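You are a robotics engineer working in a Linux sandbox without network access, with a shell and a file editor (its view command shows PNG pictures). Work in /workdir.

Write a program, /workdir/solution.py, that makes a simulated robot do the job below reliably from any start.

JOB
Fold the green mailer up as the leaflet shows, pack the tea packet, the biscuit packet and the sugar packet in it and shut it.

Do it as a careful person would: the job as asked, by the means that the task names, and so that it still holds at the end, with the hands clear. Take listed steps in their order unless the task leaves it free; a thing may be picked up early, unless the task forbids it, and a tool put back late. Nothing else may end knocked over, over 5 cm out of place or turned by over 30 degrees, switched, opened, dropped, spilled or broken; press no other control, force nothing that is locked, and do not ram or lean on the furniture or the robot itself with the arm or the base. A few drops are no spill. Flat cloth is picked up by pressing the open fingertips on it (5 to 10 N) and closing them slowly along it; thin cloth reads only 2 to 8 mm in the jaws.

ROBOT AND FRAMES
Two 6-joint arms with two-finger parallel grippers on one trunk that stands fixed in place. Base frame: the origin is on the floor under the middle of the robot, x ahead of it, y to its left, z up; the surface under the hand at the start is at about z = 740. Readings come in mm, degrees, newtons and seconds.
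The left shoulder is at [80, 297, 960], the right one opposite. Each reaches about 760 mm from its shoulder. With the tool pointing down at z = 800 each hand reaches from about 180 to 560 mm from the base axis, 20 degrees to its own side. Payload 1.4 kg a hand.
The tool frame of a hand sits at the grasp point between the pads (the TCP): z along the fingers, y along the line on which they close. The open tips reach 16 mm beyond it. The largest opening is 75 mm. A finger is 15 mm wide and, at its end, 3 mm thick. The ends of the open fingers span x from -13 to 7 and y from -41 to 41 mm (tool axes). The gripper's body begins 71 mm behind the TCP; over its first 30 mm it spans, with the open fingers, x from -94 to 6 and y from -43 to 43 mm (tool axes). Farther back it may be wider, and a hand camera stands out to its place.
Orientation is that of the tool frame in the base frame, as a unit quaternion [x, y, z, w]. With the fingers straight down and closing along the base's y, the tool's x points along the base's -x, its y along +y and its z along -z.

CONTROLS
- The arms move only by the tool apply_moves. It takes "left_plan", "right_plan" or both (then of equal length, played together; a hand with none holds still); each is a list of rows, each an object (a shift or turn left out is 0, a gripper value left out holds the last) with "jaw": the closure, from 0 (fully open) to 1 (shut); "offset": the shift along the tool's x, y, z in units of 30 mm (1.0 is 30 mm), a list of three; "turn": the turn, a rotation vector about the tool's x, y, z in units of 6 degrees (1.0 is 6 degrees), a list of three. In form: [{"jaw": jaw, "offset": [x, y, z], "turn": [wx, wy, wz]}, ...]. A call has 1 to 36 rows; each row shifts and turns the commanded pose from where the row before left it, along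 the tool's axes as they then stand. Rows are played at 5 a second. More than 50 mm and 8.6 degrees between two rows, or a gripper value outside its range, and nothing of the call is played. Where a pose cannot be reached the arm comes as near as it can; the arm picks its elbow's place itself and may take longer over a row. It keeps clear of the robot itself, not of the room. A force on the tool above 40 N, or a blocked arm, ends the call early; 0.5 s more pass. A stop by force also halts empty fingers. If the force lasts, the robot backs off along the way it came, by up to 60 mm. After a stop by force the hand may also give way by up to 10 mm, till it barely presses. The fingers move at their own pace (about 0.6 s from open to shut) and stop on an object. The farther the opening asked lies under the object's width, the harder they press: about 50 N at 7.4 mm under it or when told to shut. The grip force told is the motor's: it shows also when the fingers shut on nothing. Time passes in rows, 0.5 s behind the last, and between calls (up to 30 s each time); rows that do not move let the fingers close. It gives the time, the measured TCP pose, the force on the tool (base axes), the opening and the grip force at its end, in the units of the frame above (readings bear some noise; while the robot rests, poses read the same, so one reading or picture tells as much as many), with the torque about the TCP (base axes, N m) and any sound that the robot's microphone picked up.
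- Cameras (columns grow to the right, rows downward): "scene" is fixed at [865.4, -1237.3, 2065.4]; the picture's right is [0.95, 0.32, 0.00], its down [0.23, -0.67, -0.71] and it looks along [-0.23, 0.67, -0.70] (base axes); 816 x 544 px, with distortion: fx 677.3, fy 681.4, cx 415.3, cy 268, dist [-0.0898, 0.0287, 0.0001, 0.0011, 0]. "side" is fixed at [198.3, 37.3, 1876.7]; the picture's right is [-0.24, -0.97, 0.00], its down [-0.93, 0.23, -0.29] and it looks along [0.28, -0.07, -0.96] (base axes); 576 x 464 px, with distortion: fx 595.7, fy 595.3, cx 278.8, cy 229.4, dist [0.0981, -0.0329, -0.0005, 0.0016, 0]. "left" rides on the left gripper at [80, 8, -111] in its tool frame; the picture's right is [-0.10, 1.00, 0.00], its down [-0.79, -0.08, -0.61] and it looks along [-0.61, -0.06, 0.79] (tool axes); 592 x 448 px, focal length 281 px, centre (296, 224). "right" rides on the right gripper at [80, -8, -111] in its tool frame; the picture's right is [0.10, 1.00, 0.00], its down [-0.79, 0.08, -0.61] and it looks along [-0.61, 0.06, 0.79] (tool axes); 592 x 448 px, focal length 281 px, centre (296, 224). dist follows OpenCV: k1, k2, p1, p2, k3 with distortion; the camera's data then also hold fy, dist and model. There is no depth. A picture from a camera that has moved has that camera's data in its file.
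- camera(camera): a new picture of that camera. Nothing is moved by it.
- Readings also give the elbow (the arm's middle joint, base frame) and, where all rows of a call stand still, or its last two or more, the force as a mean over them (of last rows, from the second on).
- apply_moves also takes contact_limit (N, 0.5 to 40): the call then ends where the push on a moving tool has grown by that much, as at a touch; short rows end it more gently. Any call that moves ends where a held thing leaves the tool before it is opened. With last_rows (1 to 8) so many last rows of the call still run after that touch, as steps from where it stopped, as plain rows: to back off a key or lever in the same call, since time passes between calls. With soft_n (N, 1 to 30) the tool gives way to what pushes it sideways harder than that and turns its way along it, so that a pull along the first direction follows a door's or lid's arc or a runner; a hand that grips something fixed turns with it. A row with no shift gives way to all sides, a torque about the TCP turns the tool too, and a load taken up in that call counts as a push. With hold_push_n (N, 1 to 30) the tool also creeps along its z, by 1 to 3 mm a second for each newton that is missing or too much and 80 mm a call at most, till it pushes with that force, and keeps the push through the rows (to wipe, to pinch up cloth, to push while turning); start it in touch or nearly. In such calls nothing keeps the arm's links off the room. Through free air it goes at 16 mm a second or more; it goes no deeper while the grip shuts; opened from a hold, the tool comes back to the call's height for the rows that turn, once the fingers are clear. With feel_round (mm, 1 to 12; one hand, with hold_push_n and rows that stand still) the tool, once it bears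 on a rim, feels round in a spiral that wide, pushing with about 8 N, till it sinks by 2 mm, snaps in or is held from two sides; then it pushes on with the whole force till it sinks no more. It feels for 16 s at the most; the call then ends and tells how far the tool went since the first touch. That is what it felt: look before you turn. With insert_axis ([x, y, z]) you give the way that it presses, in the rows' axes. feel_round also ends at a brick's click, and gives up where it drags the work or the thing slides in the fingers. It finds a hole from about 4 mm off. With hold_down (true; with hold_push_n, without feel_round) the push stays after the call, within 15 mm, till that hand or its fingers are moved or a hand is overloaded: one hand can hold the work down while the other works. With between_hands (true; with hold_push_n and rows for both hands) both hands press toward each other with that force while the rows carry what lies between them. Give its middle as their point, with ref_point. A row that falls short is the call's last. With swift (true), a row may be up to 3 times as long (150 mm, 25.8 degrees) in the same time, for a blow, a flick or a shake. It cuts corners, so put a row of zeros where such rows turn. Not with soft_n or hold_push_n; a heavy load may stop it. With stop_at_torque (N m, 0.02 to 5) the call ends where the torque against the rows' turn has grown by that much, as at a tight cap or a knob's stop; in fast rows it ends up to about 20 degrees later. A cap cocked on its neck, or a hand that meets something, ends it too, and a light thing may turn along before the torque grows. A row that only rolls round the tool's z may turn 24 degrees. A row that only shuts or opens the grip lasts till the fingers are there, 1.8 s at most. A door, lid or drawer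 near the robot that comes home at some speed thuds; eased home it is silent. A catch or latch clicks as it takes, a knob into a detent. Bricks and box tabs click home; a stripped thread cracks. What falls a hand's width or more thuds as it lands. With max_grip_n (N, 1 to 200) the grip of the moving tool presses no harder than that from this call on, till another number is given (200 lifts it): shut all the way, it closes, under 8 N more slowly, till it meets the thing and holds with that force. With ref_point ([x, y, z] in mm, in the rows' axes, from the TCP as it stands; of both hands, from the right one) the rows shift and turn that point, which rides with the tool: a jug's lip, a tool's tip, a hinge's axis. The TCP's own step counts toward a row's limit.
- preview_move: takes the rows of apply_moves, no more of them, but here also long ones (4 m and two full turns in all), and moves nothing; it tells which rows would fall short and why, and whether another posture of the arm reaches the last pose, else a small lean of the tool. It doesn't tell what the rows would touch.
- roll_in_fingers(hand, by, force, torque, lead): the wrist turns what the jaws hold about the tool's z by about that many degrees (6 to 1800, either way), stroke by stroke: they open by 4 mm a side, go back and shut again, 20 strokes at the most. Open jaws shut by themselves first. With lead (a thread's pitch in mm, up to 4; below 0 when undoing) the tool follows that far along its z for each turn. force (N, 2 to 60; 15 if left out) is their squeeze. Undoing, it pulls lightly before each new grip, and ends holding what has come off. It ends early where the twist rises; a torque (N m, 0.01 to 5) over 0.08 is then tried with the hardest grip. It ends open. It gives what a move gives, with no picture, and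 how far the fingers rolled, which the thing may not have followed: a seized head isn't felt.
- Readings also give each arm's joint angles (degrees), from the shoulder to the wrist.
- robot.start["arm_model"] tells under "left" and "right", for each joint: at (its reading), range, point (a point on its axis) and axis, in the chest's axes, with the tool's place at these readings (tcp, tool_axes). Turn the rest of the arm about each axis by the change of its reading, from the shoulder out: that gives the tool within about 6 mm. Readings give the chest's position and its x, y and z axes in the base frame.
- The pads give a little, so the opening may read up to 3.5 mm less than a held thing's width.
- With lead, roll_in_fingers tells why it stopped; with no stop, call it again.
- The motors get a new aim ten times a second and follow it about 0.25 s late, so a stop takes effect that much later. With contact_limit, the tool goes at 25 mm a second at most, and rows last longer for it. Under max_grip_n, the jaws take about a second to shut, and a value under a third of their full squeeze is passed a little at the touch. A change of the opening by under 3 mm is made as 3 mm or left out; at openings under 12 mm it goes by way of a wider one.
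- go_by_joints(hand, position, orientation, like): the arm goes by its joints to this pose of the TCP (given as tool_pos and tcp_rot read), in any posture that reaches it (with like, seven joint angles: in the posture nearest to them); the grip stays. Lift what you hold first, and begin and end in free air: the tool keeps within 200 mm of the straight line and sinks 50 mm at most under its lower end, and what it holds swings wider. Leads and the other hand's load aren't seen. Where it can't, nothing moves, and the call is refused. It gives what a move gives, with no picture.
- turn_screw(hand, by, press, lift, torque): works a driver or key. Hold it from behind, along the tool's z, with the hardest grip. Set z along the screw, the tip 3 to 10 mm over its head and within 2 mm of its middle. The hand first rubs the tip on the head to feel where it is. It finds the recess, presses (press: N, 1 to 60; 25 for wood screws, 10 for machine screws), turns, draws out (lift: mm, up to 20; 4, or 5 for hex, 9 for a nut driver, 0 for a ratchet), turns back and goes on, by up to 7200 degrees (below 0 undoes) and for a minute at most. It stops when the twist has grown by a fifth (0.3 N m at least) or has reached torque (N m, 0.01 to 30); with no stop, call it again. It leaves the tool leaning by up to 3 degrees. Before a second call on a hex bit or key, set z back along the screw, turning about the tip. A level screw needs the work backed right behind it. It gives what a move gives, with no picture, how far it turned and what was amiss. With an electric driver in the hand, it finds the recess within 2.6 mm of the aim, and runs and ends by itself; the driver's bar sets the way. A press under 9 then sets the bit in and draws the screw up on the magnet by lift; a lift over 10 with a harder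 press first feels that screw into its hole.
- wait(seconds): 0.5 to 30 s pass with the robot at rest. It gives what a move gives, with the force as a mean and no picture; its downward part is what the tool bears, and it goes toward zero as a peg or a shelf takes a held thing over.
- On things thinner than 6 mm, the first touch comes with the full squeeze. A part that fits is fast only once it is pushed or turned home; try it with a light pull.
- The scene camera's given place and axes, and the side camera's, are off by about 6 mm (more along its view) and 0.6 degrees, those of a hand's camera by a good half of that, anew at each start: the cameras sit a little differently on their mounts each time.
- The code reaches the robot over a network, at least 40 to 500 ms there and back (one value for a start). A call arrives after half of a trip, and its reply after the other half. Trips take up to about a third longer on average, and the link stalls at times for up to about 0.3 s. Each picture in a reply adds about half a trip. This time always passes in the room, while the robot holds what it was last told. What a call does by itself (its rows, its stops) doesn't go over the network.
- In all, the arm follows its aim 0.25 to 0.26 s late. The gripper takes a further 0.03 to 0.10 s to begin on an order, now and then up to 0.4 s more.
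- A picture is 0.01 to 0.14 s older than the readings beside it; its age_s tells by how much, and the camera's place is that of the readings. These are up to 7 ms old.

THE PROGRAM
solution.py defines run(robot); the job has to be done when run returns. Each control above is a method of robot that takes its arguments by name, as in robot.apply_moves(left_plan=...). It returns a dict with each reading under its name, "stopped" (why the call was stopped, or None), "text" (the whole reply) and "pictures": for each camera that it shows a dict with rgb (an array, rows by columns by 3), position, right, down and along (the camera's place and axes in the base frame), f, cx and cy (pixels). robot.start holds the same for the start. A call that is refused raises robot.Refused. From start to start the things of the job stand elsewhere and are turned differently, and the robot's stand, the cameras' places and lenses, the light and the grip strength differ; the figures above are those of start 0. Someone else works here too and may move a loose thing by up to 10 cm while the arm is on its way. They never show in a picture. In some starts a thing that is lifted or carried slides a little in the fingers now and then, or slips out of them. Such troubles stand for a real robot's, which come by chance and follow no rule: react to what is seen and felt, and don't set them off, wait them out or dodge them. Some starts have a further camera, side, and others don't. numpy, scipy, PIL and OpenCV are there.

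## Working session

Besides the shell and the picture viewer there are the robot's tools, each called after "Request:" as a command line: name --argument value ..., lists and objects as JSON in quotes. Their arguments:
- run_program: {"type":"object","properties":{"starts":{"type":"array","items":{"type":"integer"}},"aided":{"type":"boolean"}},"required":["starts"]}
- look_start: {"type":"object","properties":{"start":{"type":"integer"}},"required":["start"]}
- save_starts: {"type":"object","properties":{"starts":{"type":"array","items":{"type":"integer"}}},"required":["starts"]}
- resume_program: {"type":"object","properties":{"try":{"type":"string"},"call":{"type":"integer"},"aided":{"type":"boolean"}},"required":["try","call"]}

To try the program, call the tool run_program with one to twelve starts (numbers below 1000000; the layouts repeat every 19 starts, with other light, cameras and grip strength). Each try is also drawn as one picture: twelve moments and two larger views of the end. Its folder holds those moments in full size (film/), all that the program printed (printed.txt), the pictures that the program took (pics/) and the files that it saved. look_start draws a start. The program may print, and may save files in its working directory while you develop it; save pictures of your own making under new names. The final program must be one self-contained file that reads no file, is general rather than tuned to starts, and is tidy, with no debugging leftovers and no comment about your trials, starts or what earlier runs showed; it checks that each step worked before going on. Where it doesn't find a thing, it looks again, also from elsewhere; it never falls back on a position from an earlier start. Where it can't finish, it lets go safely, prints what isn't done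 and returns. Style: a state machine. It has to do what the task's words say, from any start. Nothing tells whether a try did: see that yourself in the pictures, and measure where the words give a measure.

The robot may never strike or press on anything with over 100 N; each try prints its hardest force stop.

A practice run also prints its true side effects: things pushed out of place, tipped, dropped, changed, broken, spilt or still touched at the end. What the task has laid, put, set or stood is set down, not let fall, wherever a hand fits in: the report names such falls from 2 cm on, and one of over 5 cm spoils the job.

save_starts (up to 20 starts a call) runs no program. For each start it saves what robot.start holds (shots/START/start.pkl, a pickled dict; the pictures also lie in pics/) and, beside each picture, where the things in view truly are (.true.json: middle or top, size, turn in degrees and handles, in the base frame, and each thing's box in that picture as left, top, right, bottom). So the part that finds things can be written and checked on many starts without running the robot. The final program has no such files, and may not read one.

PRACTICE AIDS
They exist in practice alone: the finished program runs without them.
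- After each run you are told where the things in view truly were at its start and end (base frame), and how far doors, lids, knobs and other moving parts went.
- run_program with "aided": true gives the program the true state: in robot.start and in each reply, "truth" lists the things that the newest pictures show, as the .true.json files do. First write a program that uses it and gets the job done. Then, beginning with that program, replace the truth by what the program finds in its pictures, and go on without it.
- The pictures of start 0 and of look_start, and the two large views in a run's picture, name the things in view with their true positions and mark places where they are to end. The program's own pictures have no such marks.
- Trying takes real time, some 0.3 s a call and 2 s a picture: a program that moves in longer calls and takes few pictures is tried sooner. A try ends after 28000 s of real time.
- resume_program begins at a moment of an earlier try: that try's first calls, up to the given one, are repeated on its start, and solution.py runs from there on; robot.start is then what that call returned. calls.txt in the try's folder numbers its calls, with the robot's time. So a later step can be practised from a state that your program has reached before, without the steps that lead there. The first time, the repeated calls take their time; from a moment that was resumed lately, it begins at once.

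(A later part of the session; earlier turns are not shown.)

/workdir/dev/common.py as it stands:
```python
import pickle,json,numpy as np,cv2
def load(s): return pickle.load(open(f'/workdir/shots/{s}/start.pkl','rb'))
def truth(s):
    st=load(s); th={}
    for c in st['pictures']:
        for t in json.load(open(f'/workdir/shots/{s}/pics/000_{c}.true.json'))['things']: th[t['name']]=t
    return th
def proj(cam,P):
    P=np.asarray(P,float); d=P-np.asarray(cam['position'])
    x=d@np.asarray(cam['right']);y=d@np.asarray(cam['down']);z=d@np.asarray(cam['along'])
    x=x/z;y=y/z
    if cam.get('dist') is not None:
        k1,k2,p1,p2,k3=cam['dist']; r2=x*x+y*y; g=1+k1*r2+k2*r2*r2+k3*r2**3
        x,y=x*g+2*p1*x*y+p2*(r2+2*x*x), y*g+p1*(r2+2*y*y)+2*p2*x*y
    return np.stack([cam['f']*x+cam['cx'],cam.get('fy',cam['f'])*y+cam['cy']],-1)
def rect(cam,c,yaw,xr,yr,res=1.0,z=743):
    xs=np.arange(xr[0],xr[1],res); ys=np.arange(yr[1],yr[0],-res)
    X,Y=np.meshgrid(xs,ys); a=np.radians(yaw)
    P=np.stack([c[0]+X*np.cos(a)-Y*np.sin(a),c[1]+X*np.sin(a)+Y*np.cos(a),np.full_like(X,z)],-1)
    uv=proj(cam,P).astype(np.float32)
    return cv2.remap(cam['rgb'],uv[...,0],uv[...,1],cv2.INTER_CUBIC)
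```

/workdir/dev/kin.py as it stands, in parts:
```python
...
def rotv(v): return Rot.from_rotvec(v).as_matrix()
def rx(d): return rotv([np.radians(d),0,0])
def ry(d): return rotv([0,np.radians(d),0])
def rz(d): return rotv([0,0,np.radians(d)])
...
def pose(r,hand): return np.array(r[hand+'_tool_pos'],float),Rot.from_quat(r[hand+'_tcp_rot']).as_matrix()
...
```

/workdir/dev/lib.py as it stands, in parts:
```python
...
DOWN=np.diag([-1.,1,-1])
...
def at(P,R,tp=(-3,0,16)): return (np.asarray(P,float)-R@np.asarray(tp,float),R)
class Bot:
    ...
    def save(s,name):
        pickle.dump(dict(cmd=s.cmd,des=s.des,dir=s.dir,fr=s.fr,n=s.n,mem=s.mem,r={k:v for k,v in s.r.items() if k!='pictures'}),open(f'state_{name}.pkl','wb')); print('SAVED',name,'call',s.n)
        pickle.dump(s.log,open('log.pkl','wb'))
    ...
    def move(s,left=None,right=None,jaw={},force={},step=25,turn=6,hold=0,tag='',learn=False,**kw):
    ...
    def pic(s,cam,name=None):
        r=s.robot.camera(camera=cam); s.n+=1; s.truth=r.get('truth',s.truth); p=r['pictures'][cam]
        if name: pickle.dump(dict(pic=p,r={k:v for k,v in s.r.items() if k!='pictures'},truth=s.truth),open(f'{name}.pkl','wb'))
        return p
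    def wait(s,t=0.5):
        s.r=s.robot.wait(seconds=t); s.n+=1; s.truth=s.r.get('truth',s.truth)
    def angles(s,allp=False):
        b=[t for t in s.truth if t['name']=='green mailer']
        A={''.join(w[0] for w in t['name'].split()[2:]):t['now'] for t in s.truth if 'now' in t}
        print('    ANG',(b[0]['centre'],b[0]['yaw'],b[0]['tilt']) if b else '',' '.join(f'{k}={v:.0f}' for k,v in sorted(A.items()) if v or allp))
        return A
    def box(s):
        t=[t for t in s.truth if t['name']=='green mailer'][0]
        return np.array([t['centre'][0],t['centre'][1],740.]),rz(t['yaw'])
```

View /workdir/tmp/a.png

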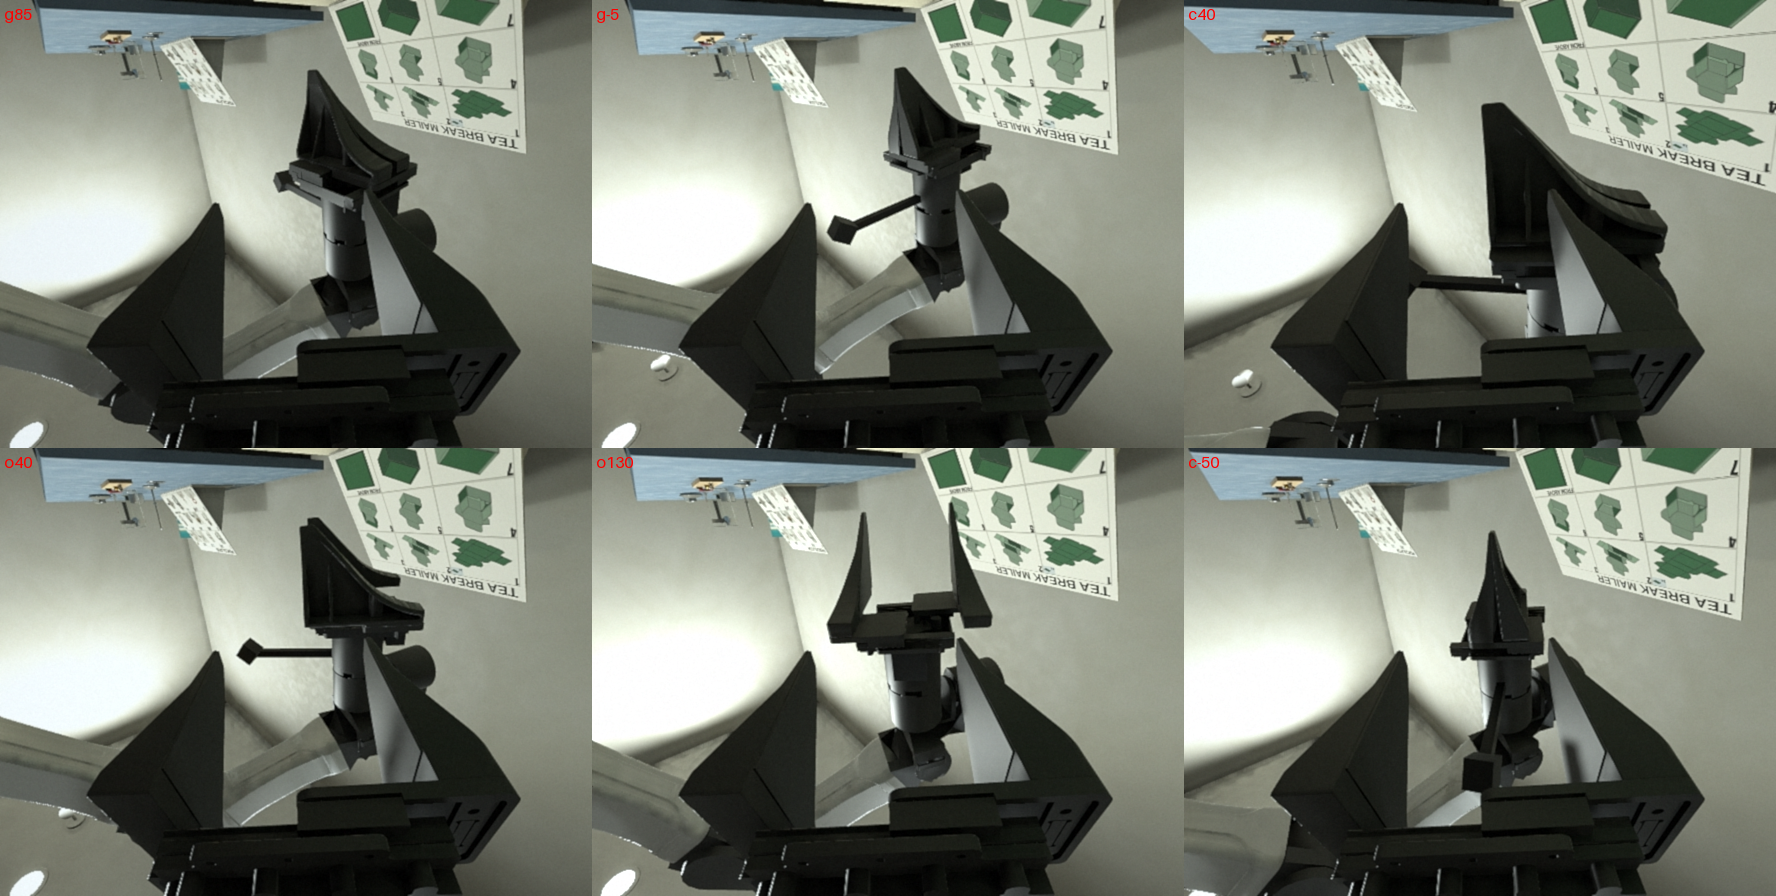

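View /workdir/tmp/b.png

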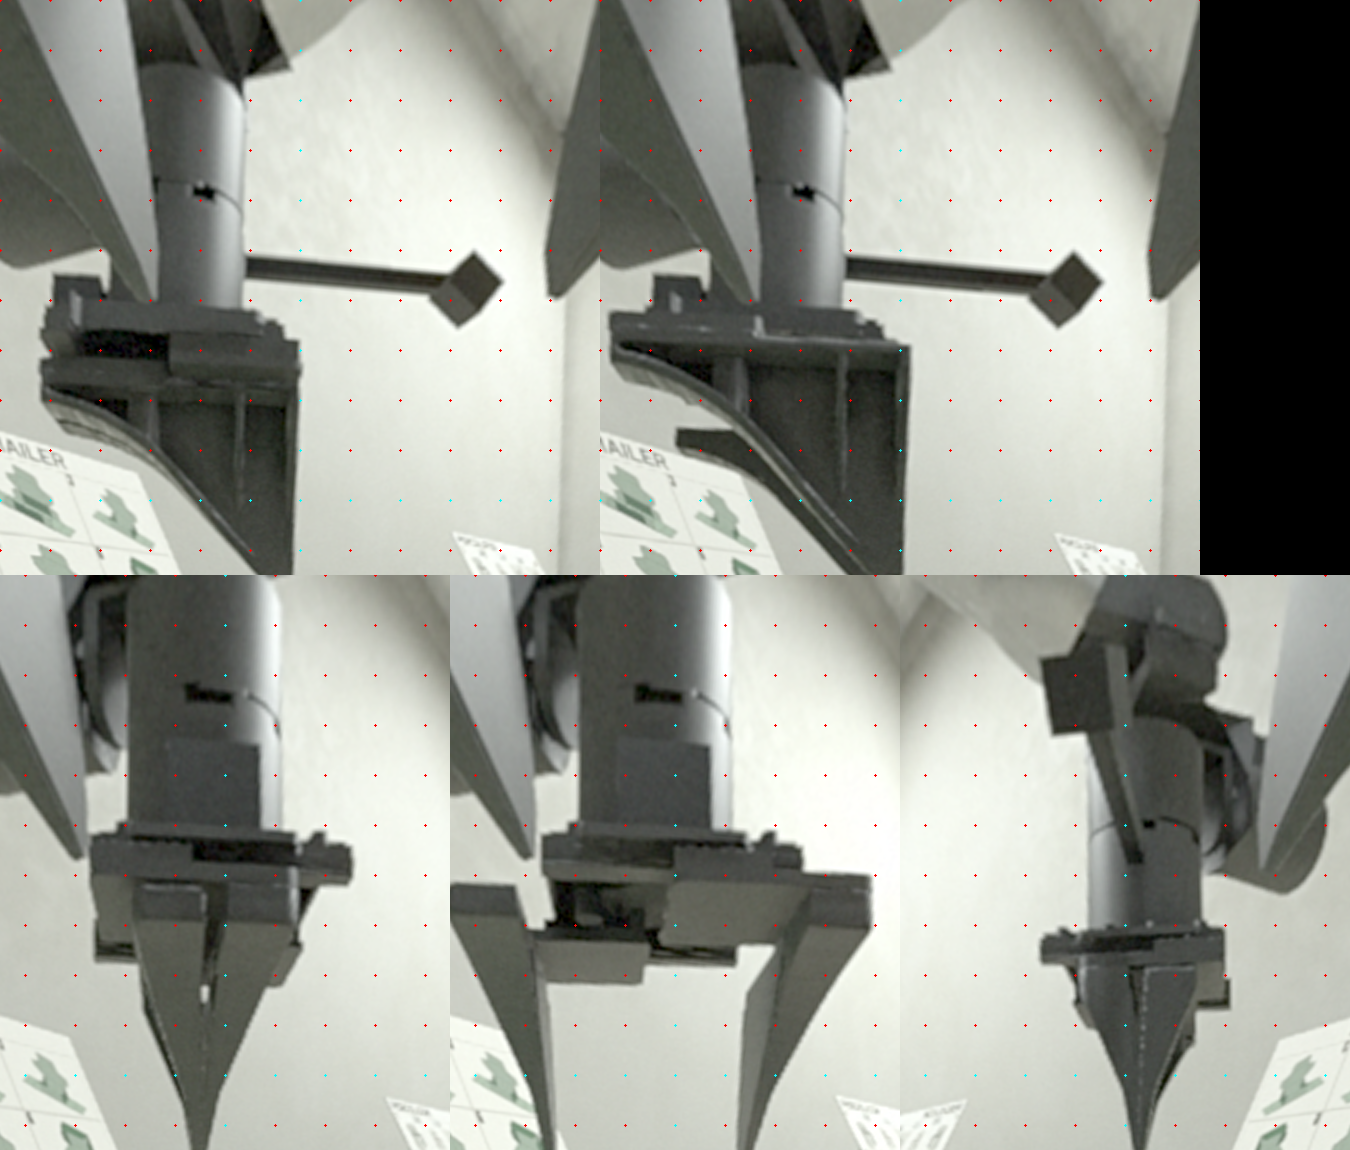

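```bash
cd /workdir; python3 - <<'E'
import pickle,numpy as np,cv2,sys
sys.path.insert(0,'dev')
from common import proj; from kin import *
from PIL import Image
tiles=[]
for n,ax,o in (('c40',0,0),('c-50',1,0)):
    d=pickle.load(open(f'runs/006_start9/{n}.pkl','rb')); p,R=pose(d['r'],'right'); k=7
    us=np.arange(-110,10,1/k) if ax==0 else np.arange(-50,50,1/k); zs=np.arange(-70,50,1/k)
    U,Z=np.meshgrid(us,zs); L=np.zeros(U.shape+(3,)); L[...,ax]=U; L[...,2]=Z
    uv=proj(d['pic'],p+L@R.T).astype(np.float32)
    im=cv2.remap((255*(d['pic']['rgb']/255.)**0.5).astype(np.uint8),uv[...,0],uv[...,1],cv2.INTER_CUBIC)
    for u in range(-120,121,10):
        for z in range(-200,51,10): cv2.circle(im,(int((u-us[0])*k),int((z-zs[0])*k)),2,(255,0,0) if u and z else (0,255,255),-1)
    tiles.append(im)
Image.fromarray(np.hstack(tiles)).save('tmp/b.png')
E
```

```text
(no output)
```

View /workdir/tmp/b.png

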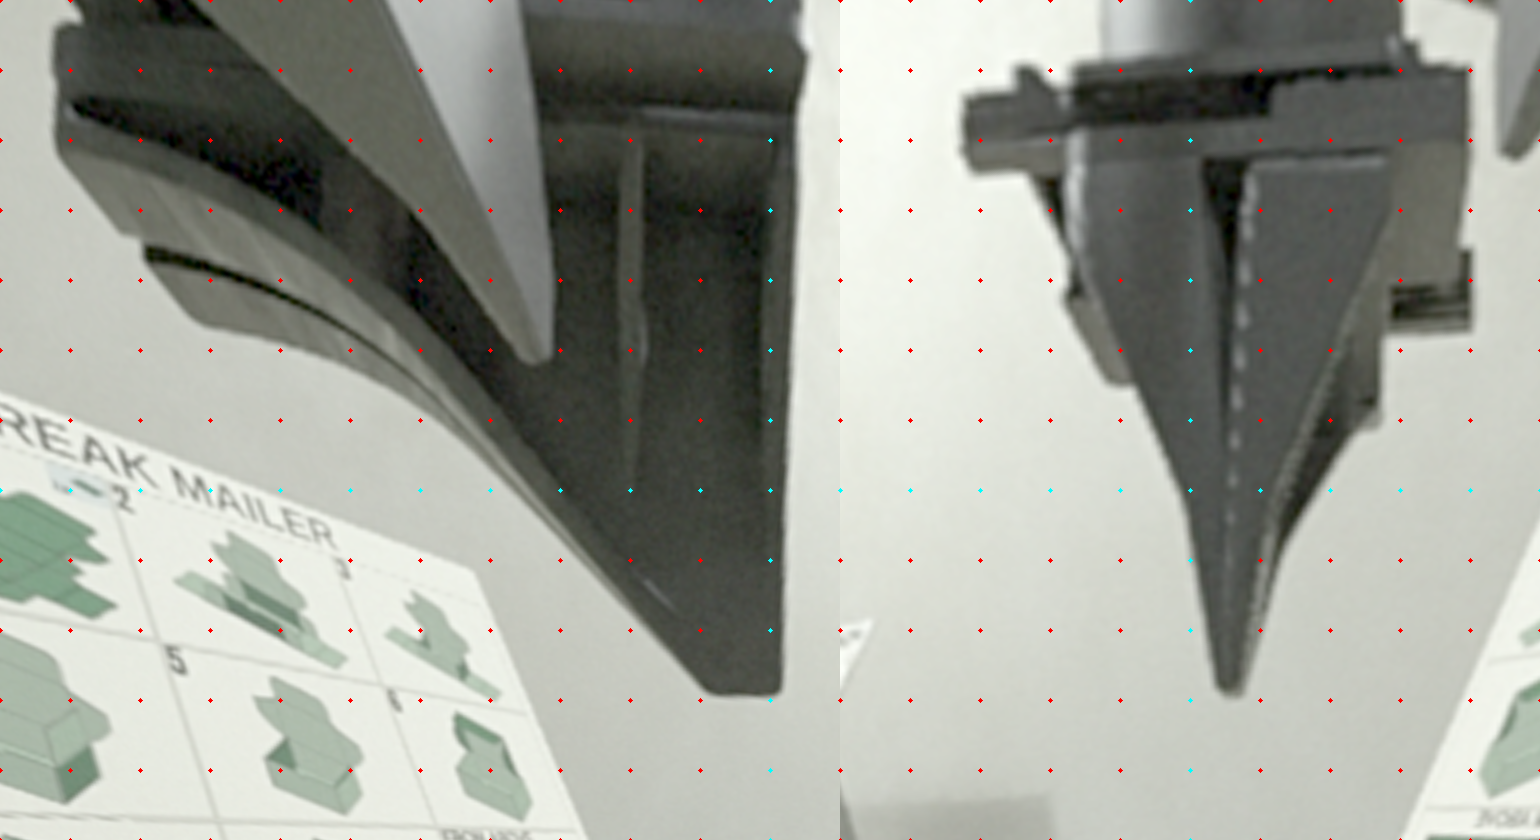

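```bash
cd /workdir; cat > solution.py <<'E'
import sys; sys.path.insert(0,'/workdir/dev')
from lib import *
TIP=(1,0,16)
def run(robot):
    b=Bot(robot); c,B=b.box(); W=lambda x,y,z:c+B@[x,y,z]
    RL=rx(-35)@DOWN; RR=ry(-8)@rz(90)@DOWN
    b.move(left=[at(W(-55,35,100),RL,TIP)],right=[at(W(45,-140,100),RR,TIP)],jaw={'left':1,'right':1},tag='above',hold=2,learn=True)
    b.move(left=[at(W(-55,35,20),RL,TIP)],right=[at(W(45,-140,20),RR,TIP)],tag='near',hold=2,learn=True)
    b.move(left=[at(W(-55,35,-3),RL,TIP)],tag=f'land',step=10)
    b.move(left=[at(W(-55,35,-3),RL,TIP)],force={'left':(0,0,-6)},tag=f'hold',step=10)
    for z in (5,2,0,-2): b.move(right=[at(W(45,-140,z),RR,TIP)],tag=f'z{z}',step=10)
    b.pic('right','r1'); b.save('a')
    for y in (-135,-130,-125,-120,-115):
        b.move(right=[at(W(45,y,-1),RR,TIP)],tag=f'y{y}',step=5)
    b.pic('right','r2'); b.angles(); b.save('b')
    for a in (5,15,30,45,60,75,90):
        b.move(right=[at(W(45,-59-58*np.cos(np.radians(k)),58*np.sin(np.radians(k))),RR,TIP) for k in (a-5,a)],tag=f'a{a}',step=5); b.angles()
        if a in (45,90): b.pic('right',f'r{a}'); b.save(f'a{a}')
    b.move(right=[at(W(45,-59,120),RR,TIP)]); b.angles(); b.wait(3); b.angles()
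    b.pic('right','r3'); b.pic('scene','s3'); b.save('c')
E
```

```text
(no output)
```

Request:
run_program --starts '[12]' --aided true

```text
start 12: the program ran to its end; ended at 37 s after 28 calls; force stops 0; side effects: tp box is still touched; picture: runs/007_start12/film.png
truly, at the start (base frame, mm): green mailer middle [408.0, 50.0, 741.0], turned -90.0 degrees; tea packet middle [303.0, 476.0, 748.0], turned 45.0 degrees; green mailer inside top [412.0, 50.0, 743.0], turned -90.0 degrees; biscuit packet middle [433.0, 354.0, 748.0], turned -27.0 degrees; sugar packet middle [297.0, -202.0, 748.0], turned -116.0 degrees; green mailer right front ear middle [314.0, -67.0, 741.0], turned to -0.0 degrees (shut 90.0, open 0.0); green mailer front wall middle [313.0, 49.0, 741.0], turned to -0.0 degrees (shut 90.0, open 0.0); green mailer right outer wall middle [408.0, -80.0, 741.0], turned to -0.0 degrees (shut 90.0, open 0.0); green mailer left inner wall middle [407.0, 259.0, 741.0], turned to 0.0 degrees (shut 90.0, open 0.0); green mailer right wall top middle [408.0, -120.0, 741.0], turned to 0.0 degrees (shut 90.0, open 0.0); green mailer left wall top middle [407.0, 220.0, 741.0], turned to 0.0 degrees (shut 90.0, open 0.0); green mailer left front ear middle [313.0, 166.0, 741.0], turned to -0.0 degrees (shut 90.0, open 0.0); green mailer right inner wall middle [408.0, -159.0, 741.0], turned to 0.0 degrees (shut 90.0, open 0.0); green mailer left outer wall middle [407.0, 180.0, 741.0], turned to -0.0 degrees (shut 90.0, open 0.0); green mailer right back ear middle [502.0, -66.0, 741.0], turned to 0.0 degrees (shut 90.0, open 0.0); green mailer back wall middle [503.0, 50.0, 741.0], turned to -0.0 degrees (shut 90.0, open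 0.0)
truly, at the end (base frame, mm): green mailer middle [413.0, 45.0, 741.0], turned -87.0 degrees; tea packet middle [303.0, 476.0, 748.0], turned 45.0 degrees; green mailer inside top [417.0, 45.0, 743.0], turned -87.0 degrees; biscuit packet middle [433.0, 354.0, 748.0], turned -27.0 degrees; sugar packet middle [297.0, -202.0, 748.0], turned -116.0 degrees; green mailer left outer wall middle [406.0, 175.0, 741.0], turned to 0.0 degrees (shut 90.0, open 0.0); green mailer left back ear middle [501.0, 166.0, 742.0], turned to 0.0 degrees (shut 90.0, open 0.0); green mailer back wall middle [508.0, 50.0, 741.0], turned to 0.0 degrees (shut 90.0, open 0.0); green mailer left wall top middle [404.0, 214.0, 742.0], turned to -0.0 degrees (shut 90.0, open 0.0); green mailer front wall middle [318.0, 40.0, 742.0], turned to 1.0 degrees (shut 90.0, open 0.0); green mailer left front ear middle [313.0, 156.0, 742.0], turned to 0.0 degrees (shut 90.0, open 0.0); green mailer left inner wall middle [402.0, 254.0, 742.0], turned to -0.0 degrees (shut 90.0, open 0.0); green mailer right front ear middle [325.0, -76.0, 742.0], turned to 0.0 degrees (shut 90.0, open 0.0); green mailer left lid wing middle [596.0, 163.0, 741.0], turned to 0.0 degrees (shut 90.0, open 0.0); green mailer lid middle [602.0, 54.0, 742.0], turned to -0.0 degrees (shut 90.0, open 0.0); green mailer right outer wall middle [419.0, -85.0, 742.0], turned to 0.0 degrees (shut 90.0, open 0.0)
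truly, parts that move: green mailer right front ear turns from 90 (shut) to 0 (open) degrees: -0 at the start, -0 to -0 on the way, 0 at the end; green mailer front wall turns from 90 (shut) to 0 (open) degrees: -0 at the start, -0 to 1 on the way, 1 at the end; green mailer right outer wall turns from 90 (shut) to 0 (open) degrees: -0 at the start, -0 to -0 on the way, 0 at the end; green mailer left inner wall turns from 90 (shut) to 0 (open) degrees: 0 at the start, 0 to 0 on the way, -0 at the end; green mailer right wall top turns from 90 (shut) to 0 (open) degrees: 0 at the start, 0 to 0 on the way, -0 at the end; green mailer left wall top turns from 90 (shut) to 0 (open) degrees: 0 at the start, 0 to 0 on the way, -0 at the end; green mailer left front ear turns from 90 (shut) to 0 (open) degrees: -0 at the start, -0 to -0 on the way, 0 at the end; green mailer right inner wall turns from 90 (shut) to 0 (open) degrees: 0 at the start, 0 to 0 on the way, 0 at the end
ove l e[ 0.9  0.3 -1.4] dq[-0.4 -0.7  0.4  1.1  0.9 -0.9] F[-3.4  1.3  0.5] w0.0 
1 above r e[-0.2 -0.1  0.4] dq[-0.4 -1.3 -0.8  1.  -1.   1. ] F[-0.5  0.   1.1] w0.0 
2 near l e[ 1.6 -0.3  2.1] dq[-0.4 -1.  -1.3  1.4  0.9 -0.8] F[-0.1  1.6  0.7] w0.0 
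2 near r e[-1.  -1.7 -1.4] dq[-0.3 -1.2 -0.4  0.8 -1.   0.6] F[ 0.4 -0.2  0.4] w0.0 
3 land l e[ 0.4 -1.9  9.3] dq[-0.4 -2.  -1.2  2.3  0.3 -0.7] F[-0.4  1.7  4.6] w0.0 
4 hold l e[ 0.3 -1.1  7.5] dq[-0.4 -3.6 -1.9  2.1 -3.5  0.2] F[ 1.4  3.6 11.9] w0.0 
5 z5 r e[-0.4  0.9  1.6] dq[-0.2 -1.4 -0.8  1.1 -1.  -0.8] F[0.4 0.7 1.8] w0.0 
6 z2 r e[ 1.  -1.   0.4] dq[ 0.2 -1.2 -0.6  1.1 -1.  -0.8] F[-0.3 -0.1  2.1] w0.0 
7 z0 r e[-0.5  0.2  0.7] dq[-0.2 -1.1 -0.7  1.1 -1.  -0.7] F[-0.1 -1.1  3.2] w0.0 
8 z-2 r e[ 0.9 -0.8  2.4] dq[ 0.2 -1.4 -0.7  1.3 -1.  -0.7] F[-1.3  1.   4.6] w0.0 
SAVED a call 9
10 y-135 r e[-2.5 -0.9  1.3] dq[ 0.6 -1.4  0.9 -0.3 -0.9  0.8] F[-2.5 -3.6  0.9] w0.0 
11 y-130 r e[-7.  -0.5  1.4] dq[ 0.8 -1.5  1.   1.8  0.   1.2] F[-4.2 -3.9  4.8] w0.0 
12 y-125 r e[-11.5  -1.1   1.3] dq[ 1.3 -1.5  1.2  2.2 -1.9  1.5] F[-5.9 -3.4  3.6] w0.0 
13 y-120 r e[-15.2  -1.4   1.5] dq[ 1.5 -1.6  1.3  2.7 -2.3  1.9] F[-4.8 -3.5  3.6] w0.0 
14 y-115 r e[-18.1  -2.6   1.3] dq[ 1.6 -1.8  1.5  3.  -2.7  2.3] F[-6.6 -3.7  2.5] w0.0 
    ANG ([410.0, 46.0, 741.0], -89.0, 0) 
SAVED b call 15
16 a5 r e[-13.8  -5.2  -2.9] dq[ 0.9  1.8  1.3  0.8 -2.8  1. ] F[-1.8  0.7 -1.3] w0.0 
    ANG ([412.0, 46.0, 741.0], -88.0, 0) fw=0
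17 a15 r e[-4.  -6.  -0.1] dq[ 0.3  1.5  1.2  0.2 -1.4  0.7] F[-0.4  1.  -1.7] w0.0 
    ANG ([413.0, 45.0, 741.0], -87.0, 0) fw=1
18 a30 r e[-1.3 -2.  -2.7] dq[ 0.3  1.7  1.4 -1.3 -1.   0.8] F[-1.3  0.4 -1.7] w0.0 
    ANG ([413.0, 45.0, 741.0], -87.0, 0) fw=1
19 a45 r e[-1.3 -2.  -2.2] dq[ 0.4  1.9  1.  -0.7 -0.9  0.9] F[-0.9  0.7 -0.9] w0.0 
    ANG ([413.0, 45.0, 741.0], -87.0, 0) fw=1
SAVED a45 call 20
21 a60 r e[-3.6 -0.5 -4. ] dq[ 0.6 -1.   1.6 -1.5  0.7  0.8] F[-2.  -2.   0.6] w0.0 
    ANG ([413.0, 45.0, 741.0], -87.0, 0) fw=1
22 a75 r e[-1.2 -0.5  0.8] dq[ 0.4 -1.4  1.1 -0.8  0.8  0.7] F[-2.1 -3.3  0.6] w0.0 
    ANG ([413.0, 45.0, 741.0], -87.0, 0) fw=1
23 a90 r e[-1.7  0.2  1.5] dq[ 0.5 -1.5  1.2 -0.9  1.   0.8] F[-2.8 -2.5  0.2] w0.0 
    ANG ([413.0, 45.0, 741.0], -87.0, 0) fw=1
SAVED a90 call 24
25  r e[ 1.3  3.3 -0.6] dq[ 0.3  1.5  1.1 -1.9  0.6  0.5] F[-0.1  0.7 -1.2] w0.0 
    ANG ([413.0, 45.0, 741.0], -87.0, 0) fw=1
    ANG ([413.0, 45.0, 741.0], -87.0, 0) fw=1
SAVED c call 28
```

```bash
cd /workdir; cat > dev/model.py <<'E'
import numpy as np, cv2
from kin import *
TABLE=740.0; CARD=3.0
def _panels():
    def full(half): return half+[(-x,y) for x,y in half[::-1]]
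    P={'base':(None,None,None,full([(93.3,-59),(93.3,59)])),
       'front':('base',(0,-59),(-1,0),full([(90,-131),(90,-59)])),
       'back':('base',(0,59),(1,0),full([(90,59),(90,132)])),
       'lid':('back',(0,132),(1,0),full([(82,132),(82,246.5)])),
       'tuck':('lid',(0,246.5),(1,0),full([(77,246.5),(77,294),(75.5,301.5),(71,308),(64.5,312.5),(57,314)]))}
    for s,n in ((1,'R'),(-1,'L')):
        def m(pts): return [(s*x,y) for x,y in pts][::s]
        ax=(0,-s)
        P['outer'+n]=('base',(s*93.3,0),ax,m([(93.3,-60),(166.5,-60),(166.5,60),(93.3,60)]))
        P['top'+n]=('outer'+n,(s*166.5,0),ax,m([(166.5,-56),(173,-56),(173,56),(166.5,56)]))
        P['inner'+n]=('top'+n,(s*173,0),ax,m([(173,-56),(245,-53.5),(245,53.5),(173,56)]))
        P['fear'+n]=('front',(s*90,0),ax,m([(90,-129),(118,-129),(144,-116),(144,-68),(138,-62),(90,-62)]))
        P['bear'+n]=('back',(s*90,0),ax,m([(90,62),(138,62),(144,68),(144,116),(118,129),(90,129)]))
        P['wing'+n]=('lid',(s*82,0),ax,m([(82,135),(98,138),(114,148),(130,163),(146,184),(146,217),(82,240)]))
    return P
PANELS=_panels()
def frames(angles):
    F={'base':(np.eye(3),np.zeros(3))}
    for n,(par,piv,ax,_) in PANELS.items():
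        if par:
            R0,t0=F[par]; a=angles.get(n,0.0)
            if a==0: F[n]=(R0,t0); continue
            R=cv2.Rodrigues(np.radians(a)*np.array([*ax,0.]))[0]; c=np.array([*piv,CARD/2])
            F[n]=(R0@R,R0@(c-R@c)+t0)
    return F
def proj(cam,P):
    P=np.asarray(P,float); d=P-np.asarray(cam['position'])
    x=d@np.asarray(cam['right']);y=d@np.asarray(cam['down']);z=np.maximum(d@np.asarray(cam['along']),1e-3)
    x=x/z;y=y/z
    if cam.get('dist') is not None:
        k1,k2,p1,p2,k3=cam['dist']; r2=np.minimum(x*x+y*y,1.0); g=1+k1*r2+k2*r2*r2+k3*r2**3
        x,y=x*g+2*p1*x*y+p2*(r2+2*x*x), y*g+p1*(r2+2*y*y)+2*p2*x*y
    return np.stack([cam['f']*x+cam['cx'],cam.get('fy',cam['f'])*y+cam['cy']],-1)
def inside(poly,pts,margin=0.0):
    poly=np.asarray(poly,float); e=np.roll(poly,-1,0)-poly; n=np.stack([e[:,1],-e[:,0]],1)/np.linalg.norm(e,axis=1)[:,None]
    return ((pts@n.T-(poly*n).sum(1))<margin).all(-1)
def outline(step=4.0):
    pts,nor,own=[],[],[]
    for n,(_,_,_,poly) in PANELS.items():
        poly=np.array(poly,float)
        for a,b in zip(poly,np.roll(poly,-1,0)):
            L=np.linalg.norm(b-a); k=max(1,int(L/step)); out=np.array([b[1]-a[1],a[0]-b[0]])/L
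            for u in (np.arange(k)+.5)/k: pts.append(a+(b-a)*u); nor.append(out); own.append(n)
    pts,nor,own=np.array(pts),np.array(nor),np.array(own)
    cover=lambda d:np.any([inside(p[3],pts+d*nor) for p in PANELS.values()],0)
    return pts,nor,own,~cover(0.4),~cover(0.4)&~cover(2)&~cover(5)
def sample(img,uv): return cv2.remap(img,uv[...,0].astype(np.float32),uv[...,1].astype(np.float32),cv2.INTER_LINEAR,borderMode=cv2.BORDER_REPLICATE)
PTS,NOR,OWN,CUT,FREE=outline()
def fit_flat(cam,c,B,reach=(14,8,4,3,2,2),prior=(30,30,30,.1,.1,.2)):
    im=cv2.GaussianBlur(cam['rgb'].astype(np.float32),(0,0),0.7); G=im[...,1]-im[...,0]; S=im.sum(2)+30; h,w=G.shape
    P=np.c_[PTS[FREE],np.full(FREE.sum(),CARD)]; N=np.c_[NOR[FREE],np.zeros(FREE.sum())]
    x=np.zeros(6); W=lambda x,P:(P@rotv(x[3:]).T+x[:3])@B.T+c
    for r in reach:
        uv=proj(cam,W(x,P)); t=proj(cam,W(x,P+np.cross([0,0,1],N)))-uv; n=np.stack([t[:,1],-t[:,0]],1); n/=np.linalg.norm(n,axis=1)[:,None]+1e-9
        n*=np.sign(((proj(cam,W(x,P+N))-uv)*n).sum(1))[:,None]
        s=np.arange(-r-3,r+3.01,.5); L=uv[:,None]+s[None,:,None]*n[:,None]
        g=sample(G,L); b=sample(S,L); d=(g[:,4:-8]-g[:,8:-4]); 
        ok=(g[:,:-12]/b[:,:-12]>0.07)&(g[:,12:]/b[:,12:]<0.04)&(b[:,12:]>0.9*b[:,:-12])
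        k=np.argmax(d*ok,1).clip(1,d.shape[1]-2); i=np.arange(len(k)); good=ok[i,k]&(uv>3).all(1)&(uv<[w-4,h-4]).all(1)
        den=d[i,k-1]-2*d[i,k]+d[i,k+1]; off=s[6:-6][k]+.5*np.clip(.5*(d[i,k-1]-d[i,k+1])/np.minimum(den,-1e-6),-1,1)
        T=uv+off[:,None]*n
        for _ in range(3):
            u0=proj(cam,W(x,P)); e=((u0-T)*n).sum(1)
            J=np.stack([((proj(cam,W(x+np.eye(6)[j]*st,P))-u0)*n).sum(1)/st for j,st in enumerate([.1]*3+[1e-3]*3)],1)
            wt=good/(1+(e/(r/4))**2)/0.7**2; Pr=np.diag(1/np.array(prior,float)**2)
            x=x-np.linalg.solve(J.T@(J*wt[:,None])+Pr,J.T@(wt*e)+Pr@x)
    return c+B@x[:3],B@rotv(x[3:]),int((good&(abs(e)<1.2)).sum()),float(np.median(abs(e[good]))) if good.any() else 9,x
E
cat > dev/avg.py <<'E'
import sys; sys.path.insert(0,'/workdir/dev')
from common import load,truth
from model import *
from PIL import Image
np.set_printoptions(precision=1,suppress=True)
k=4; X,Y=np.meshgrid(np.arange(0,260,1/k),np.arange(325,-140,-1/k)); A=[]
for s in range(19):
    st=load(s); t=truth(s)['green mailer']
    for cn in ('scene','side'):
        cam=st['pictures'][cn]; c,B,n,e,x=fit_flat(cam,np.array([*t['centre'][:2],740.]),rz(t['yaw']))
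        if '-v' in sys.argv: print(s,cn,n,round(e,2),x[:3],np.degrees(x[3:]))
        if n>350 and cn=='scene':
            im=cam['rgb'].astype(np.float32)
            for sg in (1,-1): A.append(cv2.resize(sample(im,proj(cam,np.stack([sg*X,Y,0*X+CARD],-1)[::2,::2]@B.T+c)),None,fx=1,fy=1).astype(np.uint8))
M=np.median(A,0).astype(np.uint8); print(len(A))
M=cv2.warpAffine(M,np.float32([[2,0,0],[0,2,0]]),X.shape[::-1],flags=cv2.INTER_CUBIC)
for p in PTS[CUT]: cv2.circle(M,(int(round(p[0]*k)),int(round((325-p[1])*k))),1,(255,0,0),-1)
for x in range(0,260,10):
    for y in range(-130,330,10): cv2.circle(M,(x*k,(325-y)*k),1,(0,0,255) if x%50 or y%50 else (255,255,255),-1)
Image.fromarray(np.hstack([M[:930],M[930:]])).save('/workdir/tmp/b.png')
E
python3 dev/avg.py -v | head -12
```

```text
0 scene 446 0.18 [ 17.5 -16.9 -24. ] [-0.2 -1.   1.1]
0 side 392 0.22 [-2.2  7.3 -5.6] [0.3 0.  0.9]
1 scene 356 0.22 [10.6 -6.3 -6.6] [ 0.1 -0.4  0.4]
1 side 400 0.2 [2.6 5.1 2.4] [ 0.2 -0.   0.7]
2 scene 415 0.22 [ 9.  -5.9  8. ] [-0.3  0.1 -0.5]
2 side 386 0.22 [  1.7   0.4 -10.5] [-0.2  0.1 -0.2]
3 scene 380 0.21 [-14.6 -20.6   9.1] [-1.3  0.3  0.5]
3 side 221 0.15 [-2.3 -1.   4.4] [-0.  -0.4  0.2]
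4 scene 429 0.21 [-7.4  3.6 -1.6] [-0.2  0.2  0.4]
4 side 373 0.2 [ 2.7 -0.9  1.9] [-0.1 -0.  -0. ]
5 scene 360 0.21 [14.7 -1.4 -5.2] [ 0.5 -0.6 -0.1]
5 side 342 0.23 [ 4.6  5.5 -3.2] [ 0.1 -0.2 -0.4]
```

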